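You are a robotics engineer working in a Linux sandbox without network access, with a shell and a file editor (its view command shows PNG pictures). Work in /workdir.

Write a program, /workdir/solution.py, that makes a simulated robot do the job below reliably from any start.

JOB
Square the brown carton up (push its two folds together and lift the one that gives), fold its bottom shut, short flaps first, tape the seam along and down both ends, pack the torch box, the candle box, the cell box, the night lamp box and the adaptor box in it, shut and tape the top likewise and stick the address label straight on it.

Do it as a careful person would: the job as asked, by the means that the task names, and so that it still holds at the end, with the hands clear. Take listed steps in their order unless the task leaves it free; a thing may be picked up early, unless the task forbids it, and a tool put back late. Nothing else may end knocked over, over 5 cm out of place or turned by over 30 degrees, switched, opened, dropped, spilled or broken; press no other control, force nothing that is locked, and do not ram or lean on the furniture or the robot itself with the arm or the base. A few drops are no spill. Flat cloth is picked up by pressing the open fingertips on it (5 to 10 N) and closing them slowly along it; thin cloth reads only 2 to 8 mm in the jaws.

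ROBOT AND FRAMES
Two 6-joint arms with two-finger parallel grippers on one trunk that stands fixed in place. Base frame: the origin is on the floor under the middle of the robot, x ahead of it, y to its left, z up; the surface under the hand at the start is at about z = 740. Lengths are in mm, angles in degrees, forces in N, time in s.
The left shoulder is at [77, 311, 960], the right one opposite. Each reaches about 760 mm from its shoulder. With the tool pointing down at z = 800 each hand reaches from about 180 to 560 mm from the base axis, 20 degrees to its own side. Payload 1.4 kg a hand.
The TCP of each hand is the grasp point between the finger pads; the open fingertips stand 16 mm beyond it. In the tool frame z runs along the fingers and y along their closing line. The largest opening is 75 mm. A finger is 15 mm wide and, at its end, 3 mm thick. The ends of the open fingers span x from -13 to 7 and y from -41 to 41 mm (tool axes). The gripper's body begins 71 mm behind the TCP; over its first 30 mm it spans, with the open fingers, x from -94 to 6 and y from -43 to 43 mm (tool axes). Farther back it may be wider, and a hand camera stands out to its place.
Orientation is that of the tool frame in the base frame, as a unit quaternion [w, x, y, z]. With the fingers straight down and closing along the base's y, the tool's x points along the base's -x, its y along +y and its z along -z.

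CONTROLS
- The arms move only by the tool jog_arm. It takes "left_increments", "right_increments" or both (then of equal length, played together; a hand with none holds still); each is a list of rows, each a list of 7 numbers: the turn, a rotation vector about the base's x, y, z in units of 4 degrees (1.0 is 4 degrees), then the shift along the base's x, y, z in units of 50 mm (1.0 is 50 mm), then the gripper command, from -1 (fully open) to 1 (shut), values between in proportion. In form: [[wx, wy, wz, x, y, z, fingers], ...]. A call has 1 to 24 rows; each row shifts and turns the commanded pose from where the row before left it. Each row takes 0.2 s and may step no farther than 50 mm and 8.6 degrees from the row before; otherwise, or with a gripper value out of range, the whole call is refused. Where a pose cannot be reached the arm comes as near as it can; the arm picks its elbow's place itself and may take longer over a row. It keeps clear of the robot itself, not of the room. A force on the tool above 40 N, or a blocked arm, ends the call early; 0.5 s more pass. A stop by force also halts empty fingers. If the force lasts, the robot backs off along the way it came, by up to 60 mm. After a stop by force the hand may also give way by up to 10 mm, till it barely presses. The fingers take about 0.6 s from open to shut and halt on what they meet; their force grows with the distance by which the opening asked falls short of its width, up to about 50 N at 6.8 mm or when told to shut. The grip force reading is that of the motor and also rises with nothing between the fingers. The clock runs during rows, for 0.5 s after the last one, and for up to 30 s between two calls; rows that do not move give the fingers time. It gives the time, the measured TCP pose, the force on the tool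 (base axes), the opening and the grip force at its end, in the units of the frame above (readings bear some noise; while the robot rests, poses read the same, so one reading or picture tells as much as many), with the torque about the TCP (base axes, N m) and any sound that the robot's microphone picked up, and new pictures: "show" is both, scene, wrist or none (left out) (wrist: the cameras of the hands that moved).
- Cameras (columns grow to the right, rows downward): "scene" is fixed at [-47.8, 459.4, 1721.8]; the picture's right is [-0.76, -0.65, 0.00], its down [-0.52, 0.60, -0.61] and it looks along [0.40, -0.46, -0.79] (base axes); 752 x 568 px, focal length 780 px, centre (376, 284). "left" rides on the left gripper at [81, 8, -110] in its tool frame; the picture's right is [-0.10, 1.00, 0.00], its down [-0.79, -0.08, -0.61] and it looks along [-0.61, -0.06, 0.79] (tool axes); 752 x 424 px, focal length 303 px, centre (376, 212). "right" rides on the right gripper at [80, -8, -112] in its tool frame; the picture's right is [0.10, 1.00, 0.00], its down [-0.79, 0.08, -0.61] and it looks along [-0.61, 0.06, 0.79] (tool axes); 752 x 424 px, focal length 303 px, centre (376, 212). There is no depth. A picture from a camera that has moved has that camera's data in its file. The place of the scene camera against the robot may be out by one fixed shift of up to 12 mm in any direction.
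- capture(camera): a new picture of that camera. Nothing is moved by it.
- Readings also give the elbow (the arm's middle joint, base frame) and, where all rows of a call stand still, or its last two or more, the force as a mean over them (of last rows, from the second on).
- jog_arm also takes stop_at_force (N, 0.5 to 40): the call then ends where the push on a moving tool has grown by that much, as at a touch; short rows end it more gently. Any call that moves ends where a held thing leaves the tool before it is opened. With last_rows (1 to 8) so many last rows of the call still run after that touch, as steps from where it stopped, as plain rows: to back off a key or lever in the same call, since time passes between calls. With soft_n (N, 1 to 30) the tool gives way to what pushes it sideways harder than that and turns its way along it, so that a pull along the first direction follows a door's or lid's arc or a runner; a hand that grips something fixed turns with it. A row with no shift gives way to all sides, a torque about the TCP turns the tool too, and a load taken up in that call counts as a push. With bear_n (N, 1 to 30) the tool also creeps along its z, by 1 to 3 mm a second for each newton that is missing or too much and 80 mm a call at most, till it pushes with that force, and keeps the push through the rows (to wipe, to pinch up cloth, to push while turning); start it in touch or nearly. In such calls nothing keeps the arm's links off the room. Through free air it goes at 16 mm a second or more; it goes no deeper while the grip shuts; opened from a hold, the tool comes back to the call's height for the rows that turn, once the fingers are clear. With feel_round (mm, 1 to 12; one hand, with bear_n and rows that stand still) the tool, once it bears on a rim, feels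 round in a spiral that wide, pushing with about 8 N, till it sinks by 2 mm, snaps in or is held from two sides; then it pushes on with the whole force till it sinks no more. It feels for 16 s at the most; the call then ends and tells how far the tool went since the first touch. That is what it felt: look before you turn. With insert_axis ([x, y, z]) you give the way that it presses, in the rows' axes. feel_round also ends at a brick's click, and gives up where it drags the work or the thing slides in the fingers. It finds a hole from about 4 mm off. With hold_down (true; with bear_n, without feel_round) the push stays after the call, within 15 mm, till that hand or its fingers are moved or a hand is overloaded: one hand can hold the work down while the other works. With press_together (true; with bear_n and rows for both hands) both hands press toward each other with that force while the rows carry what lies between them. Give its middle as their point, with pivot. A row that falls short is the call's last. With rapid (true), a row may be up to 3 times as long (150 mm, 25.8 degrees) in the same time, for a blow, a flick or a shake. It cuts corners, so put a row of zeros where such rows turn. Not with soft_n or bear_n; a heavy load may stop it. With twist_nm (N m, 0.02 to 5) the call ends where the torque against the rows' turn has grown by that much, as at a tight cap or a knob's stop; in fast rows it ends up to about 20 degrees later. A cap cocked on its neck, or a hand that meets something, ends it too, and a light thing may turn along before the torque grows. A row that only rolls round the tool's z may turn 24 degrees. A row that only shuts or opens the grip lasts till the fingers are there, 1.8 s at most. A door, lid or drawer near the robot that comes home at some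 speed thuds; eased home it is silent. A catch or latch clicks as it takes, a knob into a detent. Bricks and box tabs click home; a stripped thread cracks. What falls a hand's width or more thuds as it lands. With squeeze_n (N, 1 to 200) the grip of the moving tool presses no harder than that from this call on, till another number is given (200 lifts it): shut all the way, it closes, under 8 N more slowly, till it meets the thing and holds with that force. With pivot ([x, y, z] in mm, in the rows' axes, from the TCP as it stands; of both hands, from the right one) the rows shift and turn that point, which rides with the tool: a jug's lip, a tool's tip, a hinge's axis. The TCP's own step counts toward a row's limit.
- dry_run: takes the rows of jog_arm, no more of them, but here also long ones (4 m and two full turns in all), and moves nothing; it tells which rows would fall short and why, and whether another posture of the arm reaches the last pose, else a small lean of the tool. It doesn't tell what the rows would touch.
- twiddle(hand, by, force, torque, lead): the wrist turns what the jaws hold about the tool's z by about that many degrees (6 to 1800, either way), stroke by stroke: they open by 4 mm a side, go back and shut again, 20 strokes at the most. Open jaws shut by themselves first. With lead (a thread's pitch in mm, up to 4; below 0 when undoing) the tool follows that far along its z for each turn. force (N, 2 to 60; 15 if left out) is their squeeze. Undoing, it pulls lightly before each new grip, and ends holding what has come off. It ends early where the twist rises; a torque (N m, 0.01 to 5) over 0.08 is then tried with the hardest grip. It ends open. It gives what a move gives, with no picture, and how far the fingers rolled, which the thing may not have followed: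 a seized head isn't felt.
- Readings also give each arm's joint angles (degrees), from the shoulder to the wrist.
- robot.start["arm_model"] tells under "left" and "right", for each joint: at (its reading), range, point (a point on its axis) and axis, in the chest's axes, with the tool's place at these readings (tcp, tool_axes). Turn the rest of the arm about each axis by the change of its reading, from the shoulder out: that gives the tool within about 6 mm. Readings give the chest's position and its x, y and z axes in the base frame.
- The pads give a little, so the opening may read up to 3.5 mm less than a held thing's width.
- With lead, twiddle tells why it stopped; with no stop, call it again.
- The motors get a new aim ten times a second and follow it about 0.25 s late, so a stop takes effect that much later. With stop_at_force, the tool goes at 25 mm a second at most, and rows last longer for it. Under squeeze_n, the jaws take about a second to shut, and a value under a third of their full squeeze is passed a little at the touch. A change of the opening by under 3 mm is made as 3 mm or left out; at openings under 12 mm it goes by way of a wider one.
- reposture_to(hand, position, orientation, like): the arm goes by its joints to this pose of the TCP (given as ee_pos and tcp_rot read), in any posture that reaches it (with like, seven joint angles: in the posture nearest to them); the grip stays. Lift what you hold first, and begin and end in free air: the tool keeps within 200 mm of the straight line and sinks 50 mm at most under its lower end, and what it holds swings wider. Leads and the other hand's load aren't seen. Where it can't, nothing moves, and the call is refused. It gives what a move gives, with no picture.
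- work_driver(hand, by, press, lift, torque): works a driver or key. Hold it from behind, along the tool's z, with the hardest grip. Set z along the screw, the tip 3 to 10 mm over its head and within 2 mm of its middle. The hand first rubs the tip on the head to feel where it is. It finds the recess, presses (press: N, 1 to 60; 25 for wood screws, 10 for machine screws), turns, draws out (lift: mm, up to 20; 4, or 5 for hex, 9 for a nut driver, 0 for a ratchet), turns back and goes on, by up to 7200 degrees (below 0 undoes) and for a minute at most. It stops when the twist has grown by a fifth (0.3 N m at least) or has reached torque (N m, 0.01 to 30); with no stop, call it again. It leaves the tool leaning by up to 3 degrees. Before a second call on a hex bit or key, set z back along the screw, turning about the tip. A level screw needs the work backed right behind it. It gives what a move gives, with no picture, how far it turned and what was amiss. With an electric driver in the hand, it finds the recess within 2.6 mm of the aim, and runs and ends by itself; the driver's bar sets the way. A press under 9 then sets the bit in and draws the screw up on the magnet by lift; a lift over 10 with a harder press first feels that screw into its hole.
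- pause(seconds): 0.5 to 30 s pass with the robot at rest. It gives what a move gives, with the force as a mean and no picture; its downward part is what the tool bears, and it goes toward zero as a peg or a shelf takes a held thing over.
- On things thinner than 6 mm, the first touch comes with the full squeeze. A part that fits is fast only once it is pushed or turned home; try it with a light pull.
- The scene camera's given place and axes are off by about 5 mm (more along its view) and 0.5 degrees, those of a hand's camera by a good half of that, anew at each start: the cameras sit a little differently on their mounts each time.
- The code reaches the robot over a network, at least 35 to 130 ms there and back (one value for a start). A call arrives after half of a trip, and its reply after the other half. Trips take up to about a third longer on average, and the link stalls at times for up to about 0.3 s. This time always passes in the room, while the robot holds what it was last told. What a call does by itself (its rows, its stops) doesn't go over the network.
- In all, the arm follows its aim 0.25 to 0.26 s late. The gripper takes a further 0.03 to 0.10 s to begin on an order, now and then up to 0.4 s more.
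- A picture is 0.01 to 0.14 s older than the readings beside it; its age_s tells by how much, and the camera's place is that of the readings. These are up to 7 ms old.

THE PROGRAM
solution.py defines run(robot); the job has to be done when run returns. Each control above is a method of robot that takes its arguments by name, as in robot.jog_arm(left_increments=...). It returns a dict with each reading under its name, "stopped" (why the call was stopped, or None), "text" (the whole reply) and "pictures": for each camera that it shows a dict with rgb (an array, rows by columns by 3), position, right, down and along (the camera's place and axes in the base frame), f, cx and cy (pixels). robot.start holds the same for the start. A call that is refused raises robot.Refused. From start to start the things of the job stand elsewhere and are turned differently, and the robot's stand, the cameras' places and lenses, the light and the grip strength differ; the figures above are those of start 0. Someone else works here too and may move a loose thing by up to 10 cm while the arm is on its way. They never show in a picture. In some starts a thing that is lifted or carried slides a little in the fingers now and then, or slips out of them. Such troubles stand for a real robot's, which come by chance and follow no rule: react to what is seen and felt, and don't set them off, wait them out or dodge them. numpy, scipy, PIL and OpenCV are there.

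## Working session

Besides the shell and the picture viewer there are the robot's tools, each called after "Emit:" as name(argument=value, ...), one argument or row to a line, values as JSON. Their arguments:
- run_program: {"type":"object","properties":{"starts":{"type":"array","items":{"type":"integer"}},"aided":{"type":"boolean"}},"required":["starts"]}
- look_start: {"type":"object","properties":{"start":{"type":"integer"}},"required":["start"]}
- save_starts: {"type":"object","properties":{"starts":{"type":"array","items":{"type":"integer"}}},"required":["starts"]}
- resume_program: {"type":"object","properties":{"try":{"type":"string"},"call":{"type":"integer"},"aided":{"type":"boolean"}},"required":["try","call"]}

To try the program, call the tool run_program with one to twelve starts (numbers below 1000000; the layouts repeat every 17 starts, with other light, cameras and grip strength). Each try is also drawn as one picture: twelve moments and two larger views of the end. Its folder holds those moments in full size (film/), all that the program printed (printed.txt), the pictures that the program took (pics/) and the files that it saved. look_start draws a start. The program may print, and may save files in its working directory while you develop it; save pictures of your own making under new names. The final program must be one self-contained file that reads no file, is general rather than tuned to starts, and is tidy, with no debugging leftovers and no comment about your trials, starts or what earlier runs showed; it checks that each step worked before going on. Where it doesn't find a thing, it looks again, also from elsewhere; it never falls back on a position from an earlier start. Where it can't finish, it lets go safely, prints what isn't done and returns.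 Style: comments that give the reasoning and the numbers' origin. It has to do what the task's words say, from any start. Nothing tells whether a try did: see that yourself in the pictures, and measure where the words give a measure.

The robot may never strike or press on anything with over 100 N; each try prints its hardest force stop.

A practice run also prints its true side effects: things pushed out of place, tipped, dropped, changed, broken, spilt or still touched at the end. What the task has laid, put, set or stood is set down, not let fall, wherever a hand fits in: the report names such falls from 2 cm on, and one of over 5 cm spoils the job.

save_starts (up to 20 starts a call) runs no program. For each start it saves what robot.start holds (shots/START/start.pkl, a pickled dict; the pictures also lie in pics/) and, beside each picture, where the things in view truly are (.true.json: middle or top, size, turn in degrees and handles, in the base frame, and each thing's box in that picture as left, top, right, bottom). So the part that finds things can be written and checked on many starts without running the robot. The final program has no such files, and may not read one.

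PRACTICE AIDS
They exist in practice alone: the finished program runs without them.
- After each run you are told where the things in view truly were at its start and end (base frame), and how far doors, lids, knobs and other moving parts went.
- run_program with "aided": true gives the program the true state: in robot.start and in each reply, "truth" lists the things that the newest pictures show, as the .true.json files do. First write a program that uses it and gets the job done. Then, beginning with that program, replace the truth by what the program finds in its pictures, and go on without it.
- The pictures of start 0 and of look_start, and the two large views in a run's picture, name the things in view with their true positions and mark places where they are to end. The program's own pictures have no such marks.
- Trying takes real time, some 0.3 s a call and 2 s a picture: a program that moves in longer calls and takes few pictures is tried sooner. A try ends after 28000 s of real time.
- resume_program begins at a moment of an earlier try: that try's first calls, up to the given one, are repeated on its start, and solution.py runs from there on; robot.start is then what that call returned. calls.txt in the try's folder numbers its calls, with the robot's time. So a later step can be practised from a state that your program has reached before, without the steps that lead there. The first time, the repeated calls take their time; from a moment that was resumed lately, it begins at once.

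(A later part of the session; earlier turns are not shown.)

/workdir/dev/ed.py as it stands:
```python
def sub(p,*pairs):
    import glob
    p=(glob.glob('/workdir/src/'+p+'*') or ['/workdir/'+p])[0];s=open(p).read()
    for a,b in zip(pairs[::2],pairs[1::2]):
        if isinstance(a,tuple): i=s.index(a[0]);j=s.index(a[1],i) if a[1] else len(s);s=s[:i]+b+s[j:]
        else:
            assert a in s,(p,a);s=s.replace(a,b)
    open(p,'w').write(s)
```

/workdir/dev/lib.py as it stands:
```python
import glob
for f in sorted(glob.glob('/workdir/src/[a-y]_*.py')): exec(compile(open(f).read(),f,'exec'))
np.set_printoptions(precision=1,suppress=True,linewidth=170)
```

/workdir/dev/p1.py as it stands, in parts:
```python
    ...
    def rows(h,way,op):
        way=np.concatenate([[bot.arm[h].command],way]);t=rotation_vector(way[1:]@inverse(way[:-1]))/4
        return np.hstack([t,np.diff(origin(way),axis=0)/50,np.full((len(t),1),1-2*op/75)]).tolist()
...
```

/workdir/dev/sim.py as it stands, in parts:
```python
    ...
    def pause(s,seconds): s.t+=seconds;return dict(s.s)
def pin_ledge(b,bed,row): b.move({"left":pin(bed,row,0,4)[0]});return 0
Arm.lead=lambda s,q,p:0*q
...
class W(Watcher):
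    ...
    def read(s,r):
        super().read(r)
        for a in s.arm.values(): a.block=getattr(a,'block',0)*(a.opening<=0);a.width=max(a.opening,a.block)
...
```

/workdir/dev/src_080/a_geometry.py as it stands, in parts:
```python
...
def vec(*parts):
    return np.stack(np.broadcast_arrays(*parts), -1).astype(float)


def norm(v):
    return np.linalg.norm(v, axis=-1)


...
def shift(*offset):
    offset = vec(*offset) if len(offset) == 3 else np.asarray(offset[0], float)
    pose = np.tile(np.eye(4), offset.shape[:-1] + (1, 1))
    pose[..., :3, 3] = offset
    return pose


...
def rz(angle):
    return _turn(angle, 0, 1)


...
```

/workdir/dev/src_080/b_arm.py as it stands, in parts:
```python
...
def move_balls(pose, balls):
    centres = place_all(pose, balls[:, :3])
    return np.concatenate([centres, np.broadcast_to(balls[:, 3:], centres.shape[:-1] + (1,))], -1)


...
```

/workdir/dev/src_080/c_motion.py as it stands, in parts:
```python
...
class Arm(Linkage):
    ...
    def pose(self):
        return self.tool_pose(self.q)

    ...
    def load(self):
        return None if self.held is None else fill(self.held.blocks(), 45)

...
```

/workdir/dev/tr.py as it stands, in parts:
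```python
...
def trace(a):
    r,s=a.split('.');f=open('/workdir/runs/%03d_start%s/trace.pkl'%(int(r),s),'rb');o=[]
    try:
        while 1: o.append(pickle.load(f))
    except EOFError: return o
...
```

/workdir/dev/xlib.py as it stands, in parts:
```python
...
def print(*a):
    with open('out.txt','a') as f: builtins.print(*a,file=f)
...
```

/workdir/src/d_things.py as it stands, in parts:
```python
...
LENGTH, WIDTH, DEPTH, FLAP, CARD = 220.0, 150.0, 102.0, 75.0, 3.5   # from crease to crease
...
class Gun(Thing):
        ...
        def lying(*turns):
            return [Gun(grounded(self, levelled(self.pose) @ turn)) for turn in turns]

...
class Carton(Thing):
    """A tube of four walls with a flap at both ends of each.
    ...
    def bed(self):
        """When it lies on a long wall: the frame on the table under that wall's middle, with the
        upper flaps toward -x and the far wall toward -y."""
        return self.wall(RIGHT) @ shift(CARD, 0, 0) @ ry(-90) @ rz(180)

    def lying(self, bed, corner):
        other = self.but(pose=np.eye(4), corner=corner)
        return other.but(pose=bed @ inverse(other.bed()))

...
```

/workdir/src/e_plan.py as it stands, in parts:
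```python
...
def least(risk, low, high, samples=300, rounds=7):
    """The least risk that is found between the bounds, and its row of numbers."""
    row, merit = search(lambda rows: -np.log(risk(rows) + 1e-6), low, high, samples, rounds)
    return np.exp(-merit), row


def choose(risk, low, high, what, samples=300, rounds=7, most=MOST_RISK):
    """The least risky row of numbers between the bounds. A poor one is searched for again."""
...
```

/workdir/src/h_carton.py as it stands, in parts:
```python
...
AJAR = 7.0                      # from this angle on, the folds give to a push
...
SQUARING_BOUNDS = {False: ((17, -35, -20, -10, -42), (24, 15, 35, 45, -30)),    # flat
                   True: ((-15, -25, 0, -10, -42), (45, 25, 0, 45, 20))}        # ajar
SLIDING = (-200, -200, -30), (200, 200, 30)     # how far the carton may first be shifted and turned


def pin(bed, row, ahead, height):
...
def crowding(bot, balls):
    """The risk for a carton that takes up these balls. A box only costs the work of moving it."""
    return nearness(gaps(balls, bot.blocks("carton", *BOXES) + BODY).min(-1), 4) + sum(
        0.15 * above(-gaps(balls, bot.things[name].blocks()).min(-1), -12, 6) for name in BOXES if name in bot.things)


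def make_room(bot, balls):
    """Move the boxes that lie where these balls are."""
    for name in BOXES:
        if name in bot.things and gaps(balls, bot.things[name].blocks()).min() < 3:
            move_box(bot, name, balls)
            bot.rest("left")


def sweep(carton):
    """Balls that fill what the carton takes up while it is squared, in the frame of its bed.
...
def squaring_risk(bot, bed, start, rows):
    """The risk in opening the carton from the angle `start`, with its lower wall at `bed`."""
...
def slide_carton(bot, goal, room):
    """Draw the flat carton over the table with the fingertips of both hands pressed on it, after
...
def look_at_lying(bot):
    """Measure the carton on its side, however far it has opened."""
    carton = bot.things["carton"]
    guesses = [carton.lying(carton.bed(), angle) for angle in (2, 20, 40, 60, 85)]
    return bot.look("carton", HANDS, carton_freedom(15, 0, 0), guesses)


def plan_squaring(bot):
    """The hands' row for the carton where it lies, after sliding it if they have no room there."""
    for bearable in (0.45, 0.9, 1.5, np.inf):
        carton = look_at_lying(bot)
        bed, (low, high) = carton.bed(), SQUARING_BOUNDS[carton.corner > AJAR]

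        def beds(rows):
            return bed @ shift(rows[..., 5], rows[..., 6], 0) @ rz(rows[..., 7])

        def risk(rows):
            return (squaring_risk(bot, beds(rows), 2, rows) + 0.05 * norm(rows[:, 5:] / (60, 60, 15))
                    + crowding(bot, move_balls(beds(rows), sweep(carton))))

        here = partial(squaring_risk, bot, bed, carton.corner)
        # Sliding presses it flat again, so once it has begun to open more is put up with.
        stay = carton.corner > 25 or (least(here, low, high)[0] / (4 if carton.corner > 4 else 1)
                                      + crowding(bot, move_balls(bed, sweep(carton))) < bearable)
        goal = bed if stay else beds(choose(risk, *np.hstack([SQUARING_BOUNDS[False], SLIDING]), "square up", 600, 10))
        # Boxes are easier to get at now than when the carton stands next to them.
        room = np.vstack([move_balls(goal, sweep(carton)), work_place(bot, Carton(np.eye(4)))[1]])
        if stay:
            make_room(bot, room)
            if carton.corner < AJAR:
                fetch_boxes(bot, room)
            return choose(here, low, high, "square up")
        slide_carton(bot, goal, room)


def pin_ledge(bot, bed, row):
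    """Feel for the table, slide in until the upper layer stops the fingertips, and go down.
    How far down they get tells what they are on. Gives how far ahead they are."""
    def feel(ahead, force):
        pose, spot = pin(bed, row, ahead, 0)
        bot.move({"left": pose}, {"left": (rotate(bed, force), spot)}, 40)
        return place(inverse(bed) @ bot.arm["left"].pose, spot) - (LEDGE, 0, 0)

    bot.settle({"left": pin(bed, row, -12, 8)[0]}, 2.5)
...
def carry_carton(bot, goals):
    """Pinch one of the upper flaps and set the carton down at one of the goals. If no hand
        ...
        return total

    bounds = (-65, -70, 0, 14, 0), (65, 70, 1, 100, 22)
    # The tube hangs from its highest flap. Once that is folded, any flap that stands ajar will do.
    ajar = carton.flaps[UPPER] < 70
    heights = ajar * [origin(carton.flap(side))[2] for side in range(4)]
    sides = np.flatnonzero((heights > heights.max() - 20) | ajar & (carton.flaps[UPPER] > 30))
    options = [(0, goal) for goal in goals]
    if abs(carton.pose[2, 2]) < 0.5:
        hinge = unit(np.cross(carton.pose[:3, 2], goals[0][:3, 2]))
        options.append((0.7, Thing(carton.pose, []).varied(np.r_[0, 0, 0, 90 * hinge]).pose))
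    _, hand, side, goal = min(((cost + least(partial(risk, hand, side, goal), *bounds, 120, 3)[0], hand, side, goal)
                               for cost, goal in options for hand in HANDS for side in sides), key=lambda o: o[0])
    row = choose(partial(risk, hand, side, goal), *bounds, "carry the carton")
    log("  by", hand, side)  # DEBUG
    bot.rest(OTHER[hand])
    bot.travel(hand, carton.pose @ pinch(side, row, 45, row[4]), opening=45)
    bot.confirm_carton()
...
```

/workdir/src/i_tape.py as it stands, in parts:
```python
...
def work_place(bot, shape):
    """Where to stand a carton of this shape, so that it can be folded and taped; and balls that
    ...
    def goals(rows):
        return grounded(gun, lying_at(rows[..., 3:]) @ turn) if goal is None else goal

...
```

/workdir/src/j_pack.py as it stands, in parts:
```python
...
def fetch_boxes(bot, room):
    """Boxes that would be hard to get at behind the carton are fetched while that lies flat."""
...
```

View /tmp/m.png

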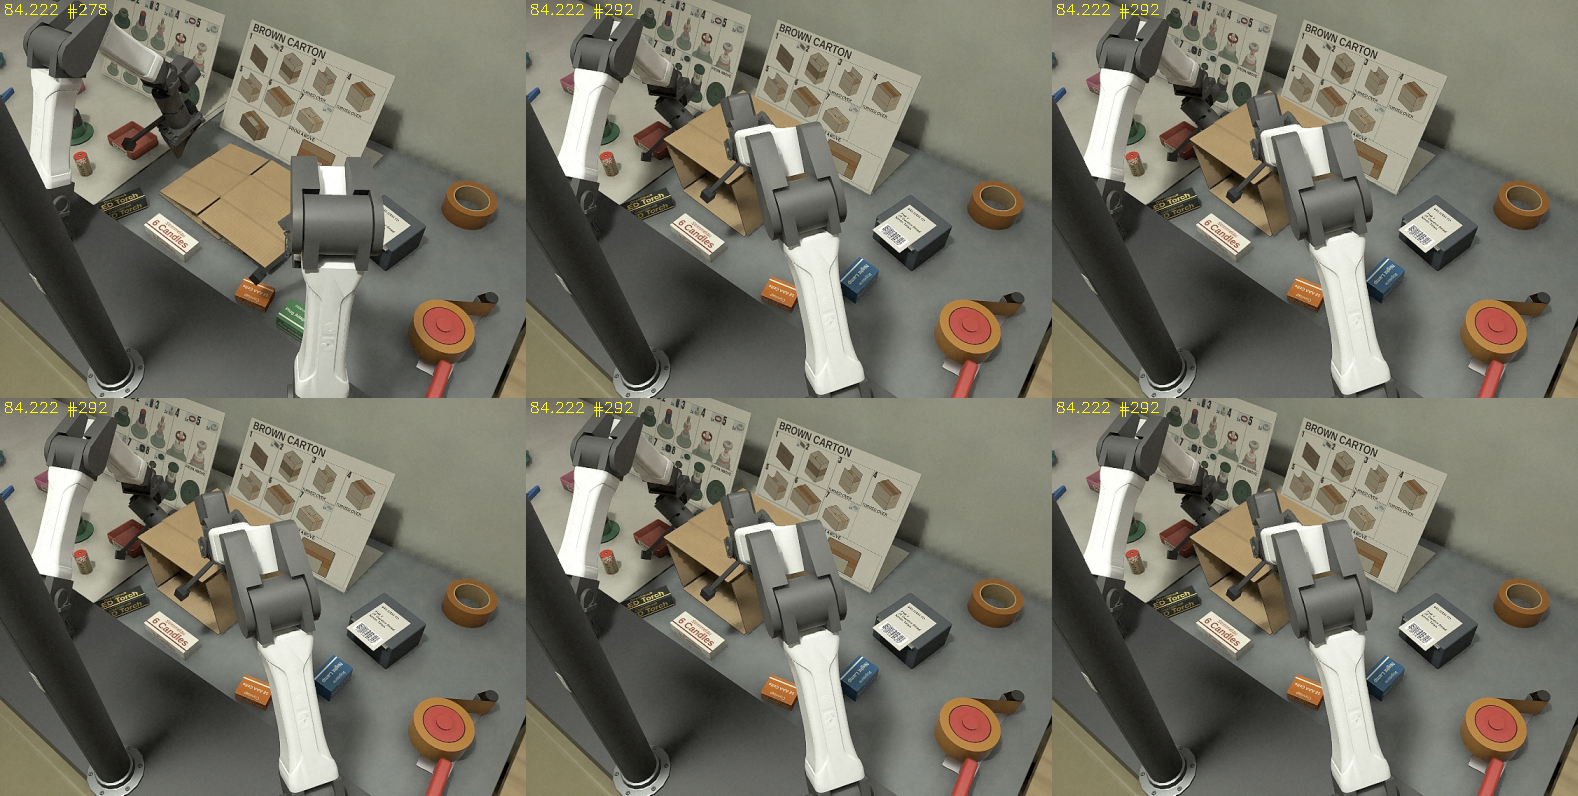

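```bash
cd /workdir; cat dev/tr.py | head -40; python - <<'E'
import pickle, numpy as np
np.set_printoptions(precision=1, suppress=True, linewidth=200)
t=pickle.load(open('runs/084_start222/trace.pkl','rb'))
print(type(t), len(t))
for e in t:
    n = e[0] if isinstance(e,(tuple,list)) else e.get('n')
    if n in (290,291,293,294,295,296,297):
        print(str(e)[:1500]); print()
E
grep -n "corner\|135" runs/084_start222/out.txt | tail -5; sed -n '/^def risk\|    def risk/,/    def way_to/p' src/e_*
```

```text
"""python dev/tr.py 52.50 from to [hand]: per call: rows, command shift, reading, force, width"""
import sys,pickle,numpy as np
np.set_printoptions(precision=0,suppress=True,linewidth=200)
def trace(a):
    r,s=a.split('.');f=open('/workdir/runs/%03d_start%s/trace.pkl'%(int(r),s),'rb');o=[]
    try:
        while 1: o.append(pickle.load(f))
    except EOFError: return o
if __name__=='__main__':
  I=lambda v:' '.join('%d'%round(x) for x in v)
  for n,name,k,l,st in trace(sys.argv[1]):
    if int(sys.argv[2])<=n<=int(sys.argv[3]):
        o=[n,[s for s in st if s not in('send','follow','move','f','<listcomp>','<dictcomp>')][-1][:10]]
        for h in sys.argv[4:] or ('left','right'):
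            R=np.array(k.get(h+'_increments',[]))
            if len(R) or len(sys.argv)>4: o+=[h[0].upper(),len(R),'d',I(R[:,3:6].sum(0)*50) if len(R) else '','@',I(l[h+'_ee_pos']),'F',I(l[h+'_contact_force']),'w',l[h+'_width']]
        print(*o)
<class 'tuple'> 5
129:   see #260 carton 0.96 [442. 135. 757.] -95.4 c 10.7 [0. 0. 0. 0.]
    def risk(self, tools, opening, blocks, touched=(), load={}, alone=False, margin=0, pushes={}):
        """The risk with the hands at these poses. A hand that isn't named stays, unless `alone`."""
        opening = opening if isinstance(opening, dict) else dict.fromkeys(tools, opening)
        total, joints, balls = 0, {}, {}
        for hand, tool in tools.items():
            joints[hand], spare = self.arm[hand].joints(tool)
            balls[hand] = self.arm[hand].balls(joints[hand], opening[hand], load.get(hand)) + (0, 0, 0, margin)
            total = total + nearness(spare - 3, 3) + self.arm_risk(balls[hand], blocks, touched)
            # Stretched out, and most of all with its upper arm level, the arm strays by centimetres.
            total = total + 0.25 * above(-joints[hand][..., 2], -STRETCHED, 5) + nearness(85 - joints[hand][..., 1], 4)
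        if not alone:
            pair = [sparse(balls[h] if h in balls else self.balls(h)) for h in HANDS]
            total = total + nearness(gap_between(*pair), 5)
        return total + self.refusal(joints, opening, pushes, alone)

    def way_to(self, hand, end):
        def risk(bulge):
            q = way(bulge)[..., 1:-1, :]
            balls = arm.balls(q, opening, load)
            # A fast arm strays by 2 cm. Near an end, where it is slow, it only has to gain room.
            wanted = np.min([np.minimum(room(at) - 6 + 0.2 * norm(balls - at), 24) for at in ends], 0)
            risks = (nearness((room(balls) - wanted).min(-1), 2.5) + self.arm_risk(balls, [])
                     + nearness(gap_between(sparse(balls), other) - min(apart - 10, 25), 4)
                     + self.refusal({hand: q}, {hand: opening}))
            return 0.5 * risks.max(-1) + 0.1 * ((bulge / most) ** 2).sum(-1)

        apart, most = gap_between(sparse(ends), other).min(), np.tile(vec(35, 45, 45, 60, 45, 60), 2)
        if risk(0 * most) < 0.15:
            return way(0 * most)[1:]
        # Cubes make the search try small bulges most.
        row = choose(lambda rows: risk(rows**3 * most), -np.ones(12), np.ones(12), "move the arm", 150, 5)
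        return way(row**3 * most)[1:]

    def travel(self, hand, goal, speed=240.0, opening=None):
        """Go to a pose through free air. Fingers that are near something only shut at the end."""
        arm = self.arm[hand]
        opening = arm.opening if opening is None else opening
        if opening > arm.opening or gaps(self.balls(hand)[:FINGER_COUNT], self.blocks()).min() > 30:
            arm.opening = opening
        for _ in range(3):
            self.relax(hand)
            done = self.follow({hand: self.way_to(hand, arm.joints(goal)[0])}, speed=speed, learn=0.7)
            if done or norm(origin(arm.pose) - origin(goal)) < 20:
                if arm.opening != opening:
                    self.fingers(hand, opening)
                return
        raise Trouble("the arm was stopped on its way")

    def take(self, hand, name, weight=NO_PUSH):
        """From now on the thing rides with the hand; `arm.held` has its pose in the tool frame."""
        arm, thing = self.arm[hand], self.things.pop(name)
        self.picked_from = thing.pose
        arm.holds, arm.held, arm.weight = name, thing.but(pose=inverse(arm.pose) @ thing.pose), weight

    def release(self, hand, opening=FULL_OPENING):
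        arm = self.arm[hand]
        self.things[arm.holds] = arm.held.but(pose=grounded(arm.held, levelled(arm.pose @ arm.held.pose)))
        arm.holds, arm.held, arm.weight = None, None, NO_PUSH
        self.fingers(hand, opening)

    def press(self, hand, touch, force, speed=60.0):
        """Bear down with the fingertips; `touch` is what `touching` gives."""
        self.move({hand: touch[0]}, {hand: (vec(0, 0, -force), touch[1])}, speed)

    def lift_off(self, poses, speed=80.0):
        """Take the fingertips off card. Pressed in while shut, they can nip its face; so they open,
        once they have stopped pressing."""
        self.move({hand: self.arm[hand].pose for hand in poses})
        for arm in [self.arm[hand] for hand in poses if not self.arm[hand].holds]:
            arm.opening = max(arm.opening, 9.0)
        self.move(poses, speed=speed)


Traceback (most recent call last):
  File "<stdin>", line 6, in <module>
AttributeError: 'int' object has no attribute 'get'
```

```bash
cd /workdir; python - <<'E'
import sys; sys.path.insert(0,'dev')
from tr import trace
import numpy as np
np.set_printoptions(precision=1, suppress=True, linewidth=200)
for n,name,k,l,st in trace('84.222'):
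    if n in (285,287,289,290,291,293,294,295,296,297):
        print(n, np.array(l['right_joint angles']), l['right_ee_pos'], np.round(l['right_tcp_rot'],2), l['right_contact_force'], l['right_width'], l.get('stopped'))
        if n==295: print(np.round(np.array(k['right_increments'])*[4,4,4,50,50,50,1],1)); print(l.get('text','')[:400])
E
sed -n '/^class Arm/,$p' src/b_* | head -120; tail -30 runs/084_start222/printed.txt | cut -c1-600 | tail -8
```

```text
285 [ 41.6  24.7   0.  137.9 -40.5  99.1  55.9] [393.3, 9.3, 833.9] [0.4 0.1 0.9 0.3] [-0.4, -9.9, 1.2] 42.3 None
287 [ 45.9  19.4   0.  128.6 -23.  102.4  59. ] [390.1, 42.6, 874.4] [0.4 0.1 0.9 0.3] [0.5, -5.6, -0.1] 43.0 None
289 [ 50.5  22.5   0.  113.3  -6.2 108.5  60.2] [396.7, 81.9, 898.2] [0.4 0.1 0.9 0.3] [-1.1, -9.1, 6.3] 55.6 None
290 [ 53.3  28.1   0.  102.5   1.9 111.1  62.9] [398.4, 115.8, 900.2] [0.3 0.1 0.9 0.2] [-1.9, -9.6, 7.4] 68.2 None
291 [ 56.4  35.5   0.   89.6   9.2 112.7  62.9] [397.6, 157.1, 898.9] [0.3 0.1 0.9 0.2] [0.2, -2.8, 9.8] 61.9 None
293 [ 56.4  35.5   0.   89.6   9.2 112.6  62.9] [397.4, 157.3, 898.6] [0.3 0.1 0.9 0.2] [0.2, -0.9, 9.1] 61.9 None
294 [ 56.4  35.6   0.   89.6   9.2 112.6  62.9] [397.1, 157.6, 898.5] [0.3 0.1 0.9 0.2] [-1.2, -0.8, 8.9] 61.9 None
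295 [ 58.4  43.8   0.   78.3  23.7 114.8  62.4] [383.2, 159.8, 860.2] [0.3 0.1 0.9 0.1] [-3.4, -6.5, 6.5] 66.1 None
[[-0.7 -0.5 -0.1  3.8  6.8  1.1 -0.8]
 [-0.7 -0.6 -0.1  3.7  6.9  1.1 -0.8]
 [-0.7 -0.6 -0.1  3.6  6.9  1.2 -0.8]
 [-0.8 -0.6 -0.1  3.5  7.   1.2 -0.8]]

296 [ 58.4  43.8   0.   78.3  23.7 114.8  62.4] [383.0, 159.9, 860.3] [0.3 0.1 0.9 0.1] [-2.1, -5.0, 5.3] 66.1 None
297 [ 42.3   7.2   0.  130.4 -11.2 100.1  55.1] [384.2, 3.4, 916.2] [0.4 0.1 0.9 0.3] [-0.7, 0.9, -1.6] 66.1 None
```

```bash
cd /workdir; cat src/j_*; sed -n '/^def work_place/,/^def /p' src/i_*
```

```text
# ---------------------------------------------------------------------------------------------
# Packing. The boxes go in two lanes toward the far end, which leaves the near flap room to be
# creased. A slot is a box's place along and across the carton and the height of what it lies on.
# ---------------------------------------------------------------------------------------------

SLOTS = dict(zip(BOXES, ((38, -35, 0), (37, 32, 0), (-4, 31, 30), (55, -31, 38), (70, 31, 30))))
FLOOR = 8.5 - DEPTH / 2 - 1.5   # two layers of flaps, from the carton's middle
RELEASE = 8.0                   # there is room for the fingers to open by this much
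USUAL_LEAN = 40.0               # most boxes go in held near their far end, with about this lean
GENTLY = 12.0                   # newtons; enough for a box, and too little to dent it


def box_grip(box, along, lean, tilt=0, askew=0):
    """The hand on a box, in the box's frame. The fingertips go 20 mm down its sides at most."""
    height = box.size[2]
    level = np.maximum(height - 20, 7 + span(box) / 2 * np.abs(sin(tilt)))
    return shift(along, 0, level - height / 2) @ rz(askew) @ rx(tilt) @ ry(-lean) @ DOWN @ raised(-TIP)


def span(box):
    """How wide the hand opens for a box."""
    return min(box.size[1] + 22, FULL_OPENING)


def faced(box, hand, turn=0):
    """The same box, described with its x pointing away from the arm: along it, or at `turn` to that."""
    turn += 90 * (box.size[1] > box.size[0])
    turn += 180 * ((box.pose @ rz(turn))[:2, 0] @ (origin(box.pose) - ARM_BASE[hand])[:2] < 0)
    return box.reframed(rz(turn))


def at_and_over(tool):
    """The pose of a grip, and the one from which it is approached."""
    return tool, raised(25) @ tool @ raised(-25)


def pick_box(bot, hand, name, grip):
    """Take a box and lift it. The width between the fingers tells whether they have it."""
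    arm = bot.arm[hand]
    bot.hover(hand, name, lambda box: at_and_over(box.pose @ grip)[1], span(bot.things[name]))
    box = bot.things[name]
    tool = box.pose @ grip
    bot.settle({hand: tool})
    width = bot.fingers(hand, 0, GENTLY, rows=7)
    log("  width", width)  # DEBUG
    if not -6 < width - box.size[1] < 10:       # a box that is gripped aslant reads wider
        raise Trouble("the %s was missed" % name)
    box.pose = tool @ shift(0, origin(inverse(tool) @ arm.pose)[1], 0) @ inverse(grip)
    bot.take(hand, name)
    bot.move({hand: at_and_over(tool)[1]}, learn=0.7)


def put_box(bot, hand, pose, opening):
    """Set the held box down. Had it slipped out on the way, the robot would have stopped."""
    tool = pose @ inverse(bot.arm[hand].held.pose)
    bot.settle({hand: raised(12) @ tool}, 2.5)
    bot.move({hand: raised(-3) @ tool}, speed=30)
    short = origin(bot.arm[hand].pose - tool)[2]
    if short > 18:      # the lowest box is 24 mm high
        raise Trouble("the %s does not go down" % bot.arm[hand].holds)
    if short > 4:       # it sits lower in the fingers, and the hand would drop as they open
        bot.relax(hand)
        bot.move({hand: raised(short - 3) @ tool}, speed=30)
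    bot.release(hand, opening)


def grip_bounds(box):
    """Bounds on the numbers of `box_grip`. Tilted further, the upper finger would miss the box."""
    return (-10, 0, -box.size[2] / 2, -12), (10, 60, box.size[2] / 2, 12)


def grip_risk(bot, hand, box, pose, blocks, rows):
    """The risk in taking the box from this pose, or in leaving it there."""
    aslant = 0.3 * np.abs(rows[:, 2:4]).sum(-1)     # a degree adds this much to the width between the pads
    total = 0.05 * ((rows[:, :4] / (30, 100, 10, 10)) ** 2).sum(-1)
    total = total + 0.5 * nearness(span(box) - box.size[1] - aslant - 8, 4)
    return total + sum(0.7 * bot.risk({hand: tool}, span(box), blocks, alone=True)
                       for tool in at_and_over(pose @ box_grip(box, *rows.T[:4])))


def grip_options(bot, name, blocks):
    """(Least risk, hand, turn) for each hand and each way round in which it can span the box."""
    boxes = {(hand, turn): faced(bot.things[name], hand, turn) for hand in HANDS for turn in (0, 90)}
    return [(least(partial(grip_risk, bot, hand, box, box.pose, blocks), *grip_bounds(box))[0], hand, turn)
            for (hand, turn), box in boxes.items() if box.size[1] < FULL_OPENING - 6]


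def when_packing(bot, name):
    """The blocks that will be round a box when it is its turn to be packed."""
    if bot.to_pack is None:
        upright = Carton(np.eye(4))
        upright.flaps[LOWER] = 90
        bot.to_pack = upright.but(pose=work_place(bot, upright)[0])
    return bot.blocks("carton", *list(BOXES)[:list(BOXES).index(name) + 1]) + bot.to_pack.blocks()


def plan_box_move(bot, name, room, lean=None):
    """How to move a box away from the balls of `room`, to where the left hand can take it with this
    lean. Without one it isn't due yet, and it is nearly as good if it can be moved again then.
    Gives the risk, the hand, the box as that faces it, the grip and the spot."""
    others, later, lying = bot.blocks(name), when_packing(bot, name), faced(bot.things[name], "left")
    to_pack = box_grip(lying, lying.size[0] / 2 - 32, USUAL_LEAN if lean is None else lean)

    def spots(rows):
        return shift(rows[..., 4], rows[..., 5], TABLE + lying.size[2] / 2) @ rz(rows[..., 6])

    def risk(hand, turn, rows):
        box, spot = faced(lying, hand, turn), spots(rows)
        balls = move_balls(spot, fill(lying.parts, 30))
        total = nearness(gaps(balls, others).min(-1), 10) + nearness(bot.table_margin(balls[..., :3]), 8)
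        total = total + nearness(gap_between(balls, room), 8) + 0.2 * nearness(rows[:, 5], 150) + abs(turn) / 450
        total = total + nearness((spot[:, :3, 0] * unit(origin(spot) - ARM_BASE["left"])).sum(-1), 0.1)
        total = total + sum(grip_risk(bot, hand, box, pose, others, rows) for pose in (box.pose, spot @ rz(turn)))
        then = sum(0.5 * bot.risk({"left": tool}, span(lying), later, alone=True, margin=6)
                   for tool in at_and_over(spot @ to_pack))
        if lean is not None:
            return total + then
        again = np.minimum(then, grip_risk(bot, hand, box, spot @ rz(turn), later, rows))
        return total + 0.5 * then / (0.5 + then) + 0.8 * again / (1.5 + again)

    bounds = np.hstack([grip_bounds(lying), [(230, -150, -100), (680, 480, 60)]])
    grips = grip_options(bot, name, others)
    options = [(hand, turn) for value, hand, across in grips if value < min(grips)[0] + 1 for turn in {across, -across}]
    hand, turn = min(options, key=lambda option: least(partial(risk, *option), *bounds, 400, 6)[0])
    row, box = choose(partial(risk, hand, turn), *bounds, "move the " + name, 600, 12, np.inf), faced(lying, hand, turn)
    log("  by", hand, turn)  # DEBUG
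    return risk(hand, turn, row[None])[0], hand, box, box_grip(box, *row[:4]), spots(row) @ rz(turn)


def carry_box(bot, hand, box, grip, spot):
    bot.things[box.name] = box
    bot.rest(OTHER[hand])
    pick_box(bot, hand, box.name, grip)
    bot.travel(hand, at_and_over(spot @ grip)[1], 180)
    put_box(bot, hand, spot, span(box))
    bot.move({hand: at_and_over(spot @ grip)[1]}, speed=150)
    bot.things[box.name] = faced(box.but(pose=spot), "left")
    bot.rest("right")


def move_box(bot, name, room, lean=None):
    """A box that is hard to get at is first dragged into the open."""
    for bearable in (1.3, 2.0, np.inf):
        value, *plan = plan_box_move(bot, name, room, lean)
        if value < bearable or not bot.drag(name):
            break
    if value > MOST_RISK:
        raise Trouble("no room to move the " + name)
    carry_box(bot, *plan)


def fetch_boxes(bot, room):
    """Boxes that would be hard to get at behind the carton are fetched while that lies flat."""
    for name in BOXES:
        now, later = (min(grip_options(bot, name, blocks))[0] for blocks in (bot.blocks(name), when_packing(bot, name)))
        log("  grips", name, "%.2f %.2f" % (now, later))  # DEBUG
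        if later > now + 0.2:
            value, *plan = plan_box_move(bot, name, room, USUAL_LEAN)
            if value < min(later + 0.5, 2):
                carry_box(bot, *plan)
                bot.rest("left")


def fetch_from_behind(bot, name, bearable):
    """If the carton adds more than that to the risk in taking a box, set it aside while the box is moved."""
    carton, others = bot.things["carton"], bot.blocks("carton", name)
    value, hand, turn = min(grip_options(bot, name, others))
    if min(grip_options(bot, name, bot.blocks(name)))[0] < value + bearable:
        return
    box, shape = faced(bot.things[name], hand, turn), carton.but(pose=np.eye(4))
    grip = box_grip(box, *least(partial(grip_risk, bot, hand, box, box.pose, others), *grip_bounds(box))[1])

    def aside(rows):
        return shift(rows[..., 0], rows[..., 1], 0) @ carton.pose @ rz(rows[..., 2])

    def risk(rows):
        at = aside(rows)
        total = nearness(gaps(move_balls(at, fill(shape.blocks(), 60)), bot.blocks("carton") + BODY).min(-1), 8)
        total = total + nearness(bot.table_margin(place_all(at, 0.7 * corners(shape.blocks()))), 6)
        for tool in at_and_over(box.pose @ grip):
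            tools = {hand: np.broadcast_to(tool, at.shape)}
            total = total + bot.risk(tools, span(box), shape.but(pose=at).blocks(), alone=True, margin=10)
        return total + 0.1 * ((rows / (100, 100, 40)) ** 2).sum(-1)

    goal = aside(choose(risk, (-130, -250, -60), (60, 150, 60), "set the carton aside"))
    bot.to_pack = carton.but(pose=bot.work_pose)
    carry_carton(bot, [goal])
    bot.look("carton", HANDS, carton_freedom(3, 15))
    move_box(bot, name, fill(bot.to_pack.blocks(), 60))
    back_to_work(bot, 1)
    bot.rest("right")


def way_in(carton, box, row, share):
    """The box on its way into its slot (share 0) from above the flaps (1). The row gives its tilt
    toward the middle, then how far ahead and how pitched it is at three points of the way."""
    along, across, level = SLOTS[box.name]
    weights = [np.interp(share, (0, 0.25, 0.5, 1), point) for point in np.eye(4)[1:]]
    middle = vec(along + row[..., 1:4] @ weights, across * (1 - share),
                 FLOOR + level + box.size[2] / 2 + (200 - level) * share)
    return levelled(carton.pose) @ shift(middle) @ rx(row[..., 0] * np.sign(across)) @ ry(-row[..., 4:] @ weights)


def way_in_risk(bot, box, grip, rows):
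    """From palm to camera the hand is nearly as long as the carton. Brushing a wall does no harm,
    but nothing may come down on the rim."""
    carton, opening = bot.things["carton"], box.size[1] + RELEASE
    flaps = [carton.panel(side, UPPER) for side in range(4)]
    rim = [(pose @ raised(half[2]), half * (1, 1, 0)) for pose, half in flaps]
    total, steps = 0.03 * ((rows / (8, 40, 40, 40, 25, 25, 25)) ** 2).sum(-1), []
    for share in np.linspace(0, 1, 13):
        at = way_in(carton, box, rows, share)
        balls = np.concatenate([move_balls(at @ grip, sparse(hand_balls(opening))),
                                move_balls(at, vec(*corners(box.parts).T, 0))], -2)
        steps.append(nearness(gaps(balls, rim).min(-1) - 4, 6)
                     + 0.5 * nearness(gaps(balls, carton.blocks()[1::3]).min(-1), 3)
                     + 0.5 * nearness(gaps(balls, carton.blocks()[::3]).min(-1), 3))
        if share in (0, 0.5, 1):
            total = total + bot.risk({"left": at @ grip}, opening, bot.blocks("carton", box.name))
    return total + np.max(steps, 0) + np.mean(steps, 0)


def fell_in(bot, name):
    """Whether the box has slipped out over the carton, and does not lie anywhere outside it."""
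    def beyond_walls():
        spot = origin(inverse(bot.things["carton"].pose) @ bot.things[name].pose)
        return (np.abs(spot[:2]) - (LENGTH / 2, WIDTH / 2)).max()

    if beyond_walls() > 25:
        return False
    try:
        bot.look(name, HANDS)
    except Trouble:
        return True
    return beyond_walls() < 0


def pack_box(name, bot, attempt):
    """The left hand sets one box down in its slot, after laying it ready if the grip that fits
    into the carton can't be taken where it lies."""
    if attempt and fell_in(bot, name):
        del bot.things[name]
        return
    back_to_work(bot, attempt)
    bot.rest("right")
    bot.look(name, ["left"])
    fetch_from_behind(bot, name, 0.7 if attempt else 1.5)
    bot.to_pack = bot.things["carton"]
    left, low, high = bot.arm["left"], (0, -20, -30, -40, -20, -25, -25), (12, 20, 30, 40, 20, 25, 25)

    def packing(rows):
        return 0.15 * (rows[:, 0] / 30) ** 2 + way_in_risk(bot, box, box_grip(box, *rows.T[:2]), rows[:, 2:])

    def picking_too(rows):
        return packing(rows) + sum(bot.risk({"left": tool}, span(box), bot.blocks(name))
                                   for tool in at_and_over(box.pose @ box_grip(box, *rows.T[:2])))

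    box = bot.things[name] = faced(bot.things[name], "left")
    bounds = (-20, -15) + low, (12 + box.size[0] / 6, 42) + high
    value, row = least(packing, *bounds)
    if least(picking_too, *bounds)[0] > value + 0.5:
        move_box(bot, name, fill(bot.things["carton"].blocks(), 110), row[1])
        box = bot.things[name]
    pick_box(bot, "left", name, box_grip(box, *choose(picking_too, *bounds, "pack the " + name)[:2]))
    held = left.held

    def tools(row, *shares):
        return [way_in(bot.things["carton"], box, row, share) @ inverse(held.pose) for share in shares]

    bot.travel("left", tools(np.zeros(7), 1)[0], 180)
    bot.check_hold("left", CAMERA_ERRORS, 10)
    if not bot.glance("carton", CAMERA_ERRORS, carton_freedom(1, 3, 0)):
        bot.look("carton", ["right"], carton_freedom(1, 10, 0))
        bot.rest("right")
    row = choose(partial(way_in_risk, bot, box, inverse(held.pose)), low, high, "pack the " + name)
    bot.move({"left": tools(row, 1)}, learn=0.8)
    try:
        bot.move({"left": tools(row, 0.85, 0.7)}, learn=0.6)
        bot.move({"left": tools(row, 0.5, 0.25)})
        put_box(bot, "left", way_in(bot.things["carton"], box, row, 0), box.size[1] + RELEASE)
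    finally:    # on any other way out, the hand would catch on the carton
        bot.relax("left")
        way_out = [tool for tool in tools(row, 0.25, 0.5, 0.75) if origin(tool - left.pose)[2] > 0]
        bot.move({"left": way_out + tools(row, 1)}, speed=100)
    del bot.things[name]
    peek(bot, "left"); log("  slot", *[(n[:3], place(inverse(bot.robot.G @ bot.things["carton"].pose), t["centre"]).round(), t["tilt"]) for n, t in bot.robot.T.items() if n == name])  # DEBUG


def work_place(bot, shape):
    """Where to stand a carton of this shape, so that it can be folded and taped; and balls that
    fill the room which it needs there."""
    level, shut = origin(grounded(shape, np.eye(4)))[2], shape.folded(range(4), 90)
    fixed, gun = bot.blocks("carton", *BOXES), fill(Gun(inverse(WORK_GRIP)).blocks(), 45)
    on_flaps = level > TABLE + DEPTH
    room = [block((0, 0, 0), (LENGTH + 20, WIDTH + 20, 40)),
            block((115, 0, 0), (80, WIDTH + 10, 40)) if on_flaps else block((0, 0, 20), (LENGTH + 90, 70, 40))]
    room = np.vstack([move_balls(raised(TABLE + 20 - level), fill(room, 40)), fill(shape.blocks()[1::3], 80)])

    def poses(rows):
        return shift(rows[..., 0], rows[..., 1], level) @ rz(rows[..., 2])

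    def risk(rows):
        at = poses(rows)
        # Both arms reach all four flaps best in the middle, with the seam running ahead and right.
        total = 0.1 * (((rows - (425, 15, -32)) / (60, 60, 12)) ** 2).sum(-1) + crowding(bot, move_balls(at, room))
        total = total + nearness(past_shoulder(at) + 45, 15)
        total = total + nearness(bot.table_margin(place_all(at, 0.7 * corners(shape.blocks()))), 6)
        # The longest reach is to the far flap, or down into the carton when it stands upright.
        hand, tool = ("right", shift(105, 0, 135) @ rx(25)) if on_flaps else ("left", shift(10, 0, 40))
        total = total + nearness(bot.arm[hand].joints(at @ tool @ DOWN)[1], 10)
        for stage in APPROACH + [CHANGE_OVER, (-60, 12, 55), (-END - 12, -50, 45)] + TEAR_OFF[::3]:
            tool = gun_pose(at @ raised(TOP), *stage) @ WORK_GRIP
            total = total + bot.risk({"right": tool}, HANDLE[1], fixed, shut.but(pose=at).blocks(),
                                     {"right": gun}, alone=True, margin=4)
        return total

    goal = poses(choose(risk, (300, -150, -60), (520, 150, -10), "stand the carton"))
    return goal, move_balls(goal, room)


def pick_gun(bot, grip):
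```

```bash
cd /workdir; cat src/z_*; sed -n 1,75p src/e_*
```

```text
# ---------------------------------------------------------------------------------------------
# The job.
# ---------------------------------------------------------------------------------------------

# What is to be done, by which step, and how often that may be begun.
STEPS = [("squaring the carton", square_up, 14),
         ("standing it up", stand_up, 8),
         ("folding its bottom", fold_bottom, 6),
         ("taping its bottom", tape_seam, 6),
         ("putting the gun aside", park_gun, 4),
         ("turning the carton over", turn_over, 9),
         *[("packing the " + name, partial(pack_box, name), 8) for name in BOXES],
         ("folding the top", fold_top, 6),
         ("taping the top", tape_seam, 6),
         ("putting the gun aside", park_gun, 4),
         ("putting the gun back", return_gun, 4),
         ("taking the label", take_label, 4),
         ("laying the label on", lay_label, 3),
         ("pressing the label down", press_label, 2)]


def free_hand(bot, hand):
    """Lay down what a hand still holds, and draw it out of the work."""
    arm = bot.arm[hand]
    bot.relax(hand)
    if arm.held:
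        bot.wait(3)     # if it has slipped out, the fingers take this long to shut
    if arm.held and arm.width > 8:
        if arm.holds == "gun":
            put_gun(bot, bot.picked_from)
        else:
            bot.travel(hand, raised(45) @ bot.picked_from @ inverse(arm.held.pose), 150)
            put_box(bot, hand, bot.picked_from, FULL_OPENING)
    elif arm.held:      # it has slipped out, and lies somewhere below
        bot.release(hand)
    elif arm.width > arm.opening + 0.4 and arm.holds != "label":    # it pinches a flap
        bot.fingers(hand, min(arm.width + 25, FULL_OPENING), rows=5)
    bot.lift_off({hand: raised(25) @ arm.pose @ raised(-35)})


def let_go(bot):
    """After a trouble, bring both hands to rest. They may be stopped again on the way."""
    for attempt in range(4):
        try:
            for hand in HANDS:
                if bot.arm[hand].held or origin(bot.arm[hand].pose)[2] < TABLE + 300:
                    free_hand(bot, hand)
            return bot.rest(*HANDS[::(-1) ** attempt])
        except Trouble as trouble:
            log("!! TROUBLE in let_go", trouble)  # DEBUG
            if attempt == 3:
                raise trouble


def perform(bot, step, attempts):
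    """Each step begins by looking, so it can be begun again from wherever it went wrong."""
    bot.elbow_room, bot.alarms = 0.0, 0
    for attempt in range(attempts):
        try:
            return step(bot, attempt)
        except Trouble as trouble:
            log("!! TROUBLE", trouble); peek(bot)  # DEBUG
            let_go(bot)
            if attempt == attempts - 1:
                raise


def run(robot):
    """Do the job, or as much of it as can be done, and leave the hands clear."""
    bot, left_to_do = Watcher(robot), list(STEPS)
    try:
        perform(bot, Watcher.survey, 3)
        while left_to_do:
            perform(bot, *left_to_do[0][1:])
            left_to_do.pop(0)
        bot.rest(*HANDS)
    except (Trouble, robot.Refused) as trouble:
        print("Stopped: %s. Not done: %s." % (trouble, "; ".join(name for name, *_ in left_to_do) or "nothing"))
# ---------------------------------------------------------------------------------------------
# Planning. A step fixes where the fingertips go; how the hand leans and rolls there is searched
# for. Every near miss adds to a risk, which reaches 1 where something would touch.
# ---------------------------------------------------------------------------------------------

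MOST_RISK = 4.0     # the balls are generous, so this much is still no more than a graze
DOWNWARD = vec(0, 0, -1)
FINGER_COUNT = 2 * len(FINGER)
HAND_COUNT = FINGER_COUNT + len(PALM)
UPPER_ARM = slice(HAND_COUNT, HAND_COUNT + len(ARM[0][1]))
ARM_COUNT = HAND_COUNT + sum(len(balls) for _, balls in ARM)


def nearness(gap, scale):
    """The risk of a gap: 1 at a touch, and about a third of that for each `scale` more."""
    return np.exp(np.minimum(-np.asarray(gap, float) / scale, 200))


def sparse(balls):
    """Fewer balls for the fingers, enough to keep two arms apart."""
    return np.concatenate([balls[..., :FINGER_COUNT:3, :], balls[..., FINGER_COUNT:, :]], -2)


def near(blocks, balls):
    """Those of the blocks that any of the balls may come close to."""
    low, high = (f(balls[..., :3].reshape(-1, 3), 0) for f in (np.min, np.max))
    return [(pose, half) for pose, half in blocks
            if pose.ndim > 2 or norm(origin(pose) - np.clip(origin(pose), low, high)) < norm(half) + 70]


def least(risk, low, high, samples=300, rounds=7):
    """The least risk that is found between the bounds, and its row of numbers."""
    row, merit = search(lambda rows: -np.log(risk(rows) + 1e-6), low, high, samples, rounds)
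    return np.exp(-merit), row


def choose(risk, low, high, what, samples=300, rounds=7, most=MOST_RISK):
    """The least risky row of numbers between the bounds. A poor one is searched for again."""
    found = []
    for effort in (1, 2, 3):
        found.append(least(risk, low, high, samples * effort, rounds * effort))
        value, row = min(found, key=lambda pair: pair[0])
        if value < 0.5 * effort:
            break
    if value > 0.4 or what not in ("move the arm", "look"): log("  plan", what, row, "risk %.2f" % value)  # DEBUG
    if value > 0.4: explain(risk, row)  # DEBUG
    if value > most:
        raise Trouble("no room to " + what)
    return row


def touching(attitude, point, way, opening=0):
    """The pose of this attitude in which the fingertips, coming along `way`, touch the point;
    and where they do, in the tool frame."""
    attitude = shift(-origin(attitude)) @ attitude
    balls = hand_balls(opening)[[0, 2, 5, len(FINGER), len(FINGER) + 2, len(FINGER) + 5]]
    ahead = rotate(inverse(attitude), way)
    share = np.exp(ahead @ balls[:, :3].T + balls[:, 3])
    mean = share / share.sum(-1, keepdims=True) @ balls
    spot = mean[..., :3] + mean[..., 3:] * ahead
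    return shift(point) @ attitude @ shift(-spot), spot


def raised(height):
    return shift(0, 0, height)


def between(start, end, share):
    """The pose that lies this share of the way from one pose to another."""
    turn = twist(np.r_[0, 0, 0, share * rotation_vector(end @ inverse(start))])
    return shift(origin(start) + share * (origin(end) - origin(start))) @ turn @ shift(-origin(start)) @ start


class Planner(Motion):
    """Motion that keeps clear of the things on the table."""
```

```bash
cd /workdir; cp -r src dev/src_084; grep -n "def lying" -A12 src/d_*; grep -n "def bed" -A10 src/d_*; python - <<'E'
exec(open('/workdir/dev/ed.py').read())
sub('h_', ('def plan_squaring(bot):', 'def pin_ledge('), '''def plan_squaring(bot):
    """The hands' row for the carton where it lies, after shifting it if they have no room there."""
    for bearable in (0.45, 0.9, 1.5, np.inf):
        carton = look_at_lying(bot)
        bed, (low, high) = carton.bed(), SQUARING_BOUNDS[carton.corner > AJAR]
        # Sliding presses it flat again, so one that stands well open is carried by a flap instead.
        gaping = carton.corner > 25

        def beds(rows):
            return bed @ shift(rows[..., 5], rows[..., 6], 0) @ rz(rows[..., 7])

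        def risk(rows):
            return (squaring_risk(bot, beds(rows), carton.corner if gaping else 2, rows)
                    + 0.05 * norm(rows[:, 5:] / (60, 60, 15)) + crowding(bot, move_balls(beds(rows), sweep(carton))))

        here = partial(squaring_risk, bot, bed, carton.corner)
        # Once it has begun to open, more is put up with.
        stay = (least(here, low, high)[0] / (4 if carton.corner > 4 else 1)
                + (not gaping) * crowding(bot, move_balls(bed, sweep(carton))) < bearable)
        goal = bed if stay else beds(choose(risk, *np.hstack([SQUARING_BOUNDS[gaping], SLIDING]), "square up", 600, 10))
        # Boxes are easier to get at now than when the carton stands next to them.
        room = np.vstack([move_balls(goal, np.vstack([sweep(carton), WAY_TO_FOLD])),
                          work_place(bot, Carton(np.eye(4)))[1]])
        if stay:
            make_room(bot, room)
            if carton.corner < AJAR:
                fetch_boxes(bot, room)
            return choose(here, low, high, "square up")
        if gaping:
            make_room(bot, room)
            carry_carton(bot, [carton.lying(goal, carton.corner).pose])
        else:
            slide_carton(bot, goal, room)


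''',
'''SLIDING = (-200, -200, -30), (200, 200, 30)     # how far the carton may first be shifted and turned
''', '''SLIDING = (-200, -200, -30), (200, 200, 30)     # how far the carton may first be shifted and turned
WAY_TO_FOLD = vec((-65, -35), -LENGTH / 2 - WIDTH - 40, 30, 30)     # balls where the right hand comes in
''',
'''    if abs(carton.pose[2, 2]) < 0.5:
        hinge''', '''    if abs(carton.pose[2, 2]) < 0.5 < abs(goals[0][2, 2]):
        hinge''')
E
cat dev/sim.py | head -70
```

```text
111:        def lying(*turns):
112-            return [Gun(grounded(self, levelled(self.pose) @ turn)) for turn in turns]
113-
114-        return (lying(np.eye(4), rx(180) @ ry(4), rx(90) @ rz(7), rx(-90) @ rz(-21.5), ON_NOSE)
115-                + [gun.but(play=vec(0, 0, 15, 10, 10, 0)) for gun in lying(ry(17) @ rx(-16), ry(17) @ rx(196))])
116-
117-
118-def label_at(pose):
119-    sheet = block((0, 0, 0), LABEL)
120-    return Thing(pose, [sheet], [("white", sheet)])
121-
122-
123-def feeder_at(pose):
--
199:    def lying(self, bed, corner):
200-        other = self.but(pose=np.eye(4), corner=corner)
201-        return other.but(pose=bed @ inverse(other.bed()))
202-
203-    def folded(self, sides, angle):
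204-        other = self.but()
205-        other.flaps[UPPER, list(sides)] = angle
206-        return other
207-
208-    def tumbled(self):
209-        tipped = [self.pose @ turn(angle) for turn in (rx, ry) for angle in (90, -90)]
210-        return [self.folded((LEFT, RIGHT), 10)] + [self.but(pose=grounded(self, pose)) for pose in tipped
211-                                                   if abs(pose[2, 2] + self.pose[2, 2] - 1) < 0.5]
194:    def bed(self):
195-        """When it lies on a long wall: the frame on the table under that wall's middle, with the
196-        upper flaps toward -x and the far wall toward -y."""
197-        return self.wall(RIGHT) @ shift(CARD, 0, 0) @ ry(-90) @ rz(180)
198-
199-    def lying(self, bed, corner):
200-        other = self.but(pose=np.eye(4), corner=corner)
201-        return other.but(pose=bed @ inverse(other.bed()))
202-
203-    def folded(self, sides, angle):
204-        other = self.but()
"""offline planning check: python dev/sim.py LAYOUT... [--to N] ; perfect robot, vision = expectation. log in /tmp/sim_N.txt"""
import sys,time,pickle,json,glob,traceback,builtins
exec(open('/workdir/dev/lib.py').read());exec(compile(open('/workdir/src/z_run.py').read(),'z_run','exec'));exec(open('/workdir/dev/data.py').read());exec('def explain'+open('/workdir/dev/dbg.py').read().split('def explain')[1].split('\n#--')[0])
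from multiprocessing import Pool
def log(*a): builtins.print(*[round(float(x),1) if isinstance(x,(float,np.floating)) else x for x in a],file=OUT,flush=True)
peek=judge=lambda *a,**k:None
class R:
    class Refused(Exception): pass
    def __init__(s,st): s.start=st;s.s={k:v for k,v in st.items() if k.startswith(('left_','right_'))};s.s.update(text='heard: rip',stopped=None);s.t=0;s.n=0;s.T={};s.pics=0
    def jog_arm(s,**k):
        for h in HANDS:
            for r in k.get(h+'_increments',[]):
                assert norm(np.array(r[3:6]))<=1 and norm(np.array(r[:3]))*4<=8.6
                s.s[h+'_ee_pos']=np.array(s.s[h+'_ee_pos'])+np.array(r[3:6])*50;s.s[h+'_tcp_rot']=np.roll((Rotation.from_rotvec(np.array(r[:3])*4,degrees=True)*Rotation.from_quat(np.roll(s.s[h+'_tcp_rot'],-1))).as_quat(),1);n=len(k[h+'_increments'])
        s.t+=.6+.2*n;s.n+=1;return dict(s.s)
    def reposture_to(s,**k): return dict(s.s)
    def pause(s,seconds): s.t+=seconds;return dict(s.s)
def pin_ledge(b,bed,row): b.move({"left":pin(bed,row,0,4)[0]});return 0
Arm.lead=lambda s,q,p:0*q
FRICTION*=0
class W(Watcher):
    def view(s,n): s.robot.pics+=1
    def glance(s,n,c,*a,**k): s.robot.pics+=len(c);return True
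    def check_hold(s,h,c,n): s.robot.pics+=len(c)
    def shows(s,*a): return 0
    def read(s,r):
        super().read(r)
        for a in s.arm.values(): a.block=getattr(a,'block',0)*(a.opening<=0);a.width=max(a.opening,a.block)
    def fingers(s,h,o,*a,**k):
        f=sys._getframe(1);s.arm[h].block=0 if o else {'pick_gun':lambda:19,'pick_box':lambda:f.f_locals['box'].size[1]}.get(f.f_code.co_name,lambda:1)()
        return super().fingers(h,o,*a,**k)
    def move(s,poses,*a,**k):
        for h,p in poses.items():
            q,m=s.arm[h].joints(np.reshape(p,(-1,4,4)))
            if m.min()<1: log('!! IK',sys._getframe(1).f_code.co_name,sys._getframe(1).f_lineno,h,q[m.argmin()],m.min())
        return super().move(poses,*a,**k)
def world(i):
    st=pickle.load(open(f'/workdir/shots/{i}/start.pkl','rb'));b=W(R(st))
    for h in HANDS: b.cameras[h].mount=View(b.cameras[h],st['pictures'][h],b.arm).mount
    P={n:t.pose for n,t in pickle.load(open(f'/tmp/040_start{i}.pkl','rb'))[0].items()} if not os.path.exists(f'/workdir/dev/lay/{i}.pkl') else pickle.load(open(f'/workdir/dev/lay/{i}.pkl','rb'))
    b.things={n:Carton(p,2.) if n=='carton' else Box(n,p) if n in BOXES else Gun(p) if n=='gun' else globals()[n+'_at'](p) for n,p in P.items()};return b
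def opt(k,d): return int(sys.argv[sys.argv.index(k)+1]) if k in sys.argv else d
def one(i):
    global OUT;OUT=open(f'/tmp/sim_{i}.txt','w');t0=time.time();k0=opt('--from',0);b=pickle.load(open(f'/tmp/sim_{i}_{k0}.pkl','rb')) if k0 else world(i);end='ok'
    try:
        for k,(n,f,_) in list(enumerate(STEPS))[k0:opt('--to',99)]:
            log('==',k,n,'t=%.0f cpu=%.0f'%(b.robot.t,time.time()-t0));f(b,0);pickle.dump(b,open(f'/tmp/sim_{i}_{k+1}.pkl','wb'))
    except Trouble as e: end=f'{k} {n}: {e}'
    except Exception: end=traceback.format_exc()[-700:]
    L=open(f'/tmp/sim_{i}.txt').read().split('\n');bad=[re.sub(r'\[.*\]','',l).strip()[5:]+' ('+L[j+1].strip()[4:90]+')' if 'plan' in l else l[:90] for j,l in enumerate(L) if '!!' in l or ' risk ' in l and float(l.split()[-1])>opt('--over',8)/10]
    builtins.print(i,end,'sim %.0fs calls %d pics %d cpu %.0fs'%(b.robot.t,b.robot.n,b.robot.pics,time.time()-t0),*['\n     '+x for x in bad],flush=True)
import re
if __name__=='__main__': Pool(2).map(one,[int(a) for a in sys.argv[1].split(',')],1)
```

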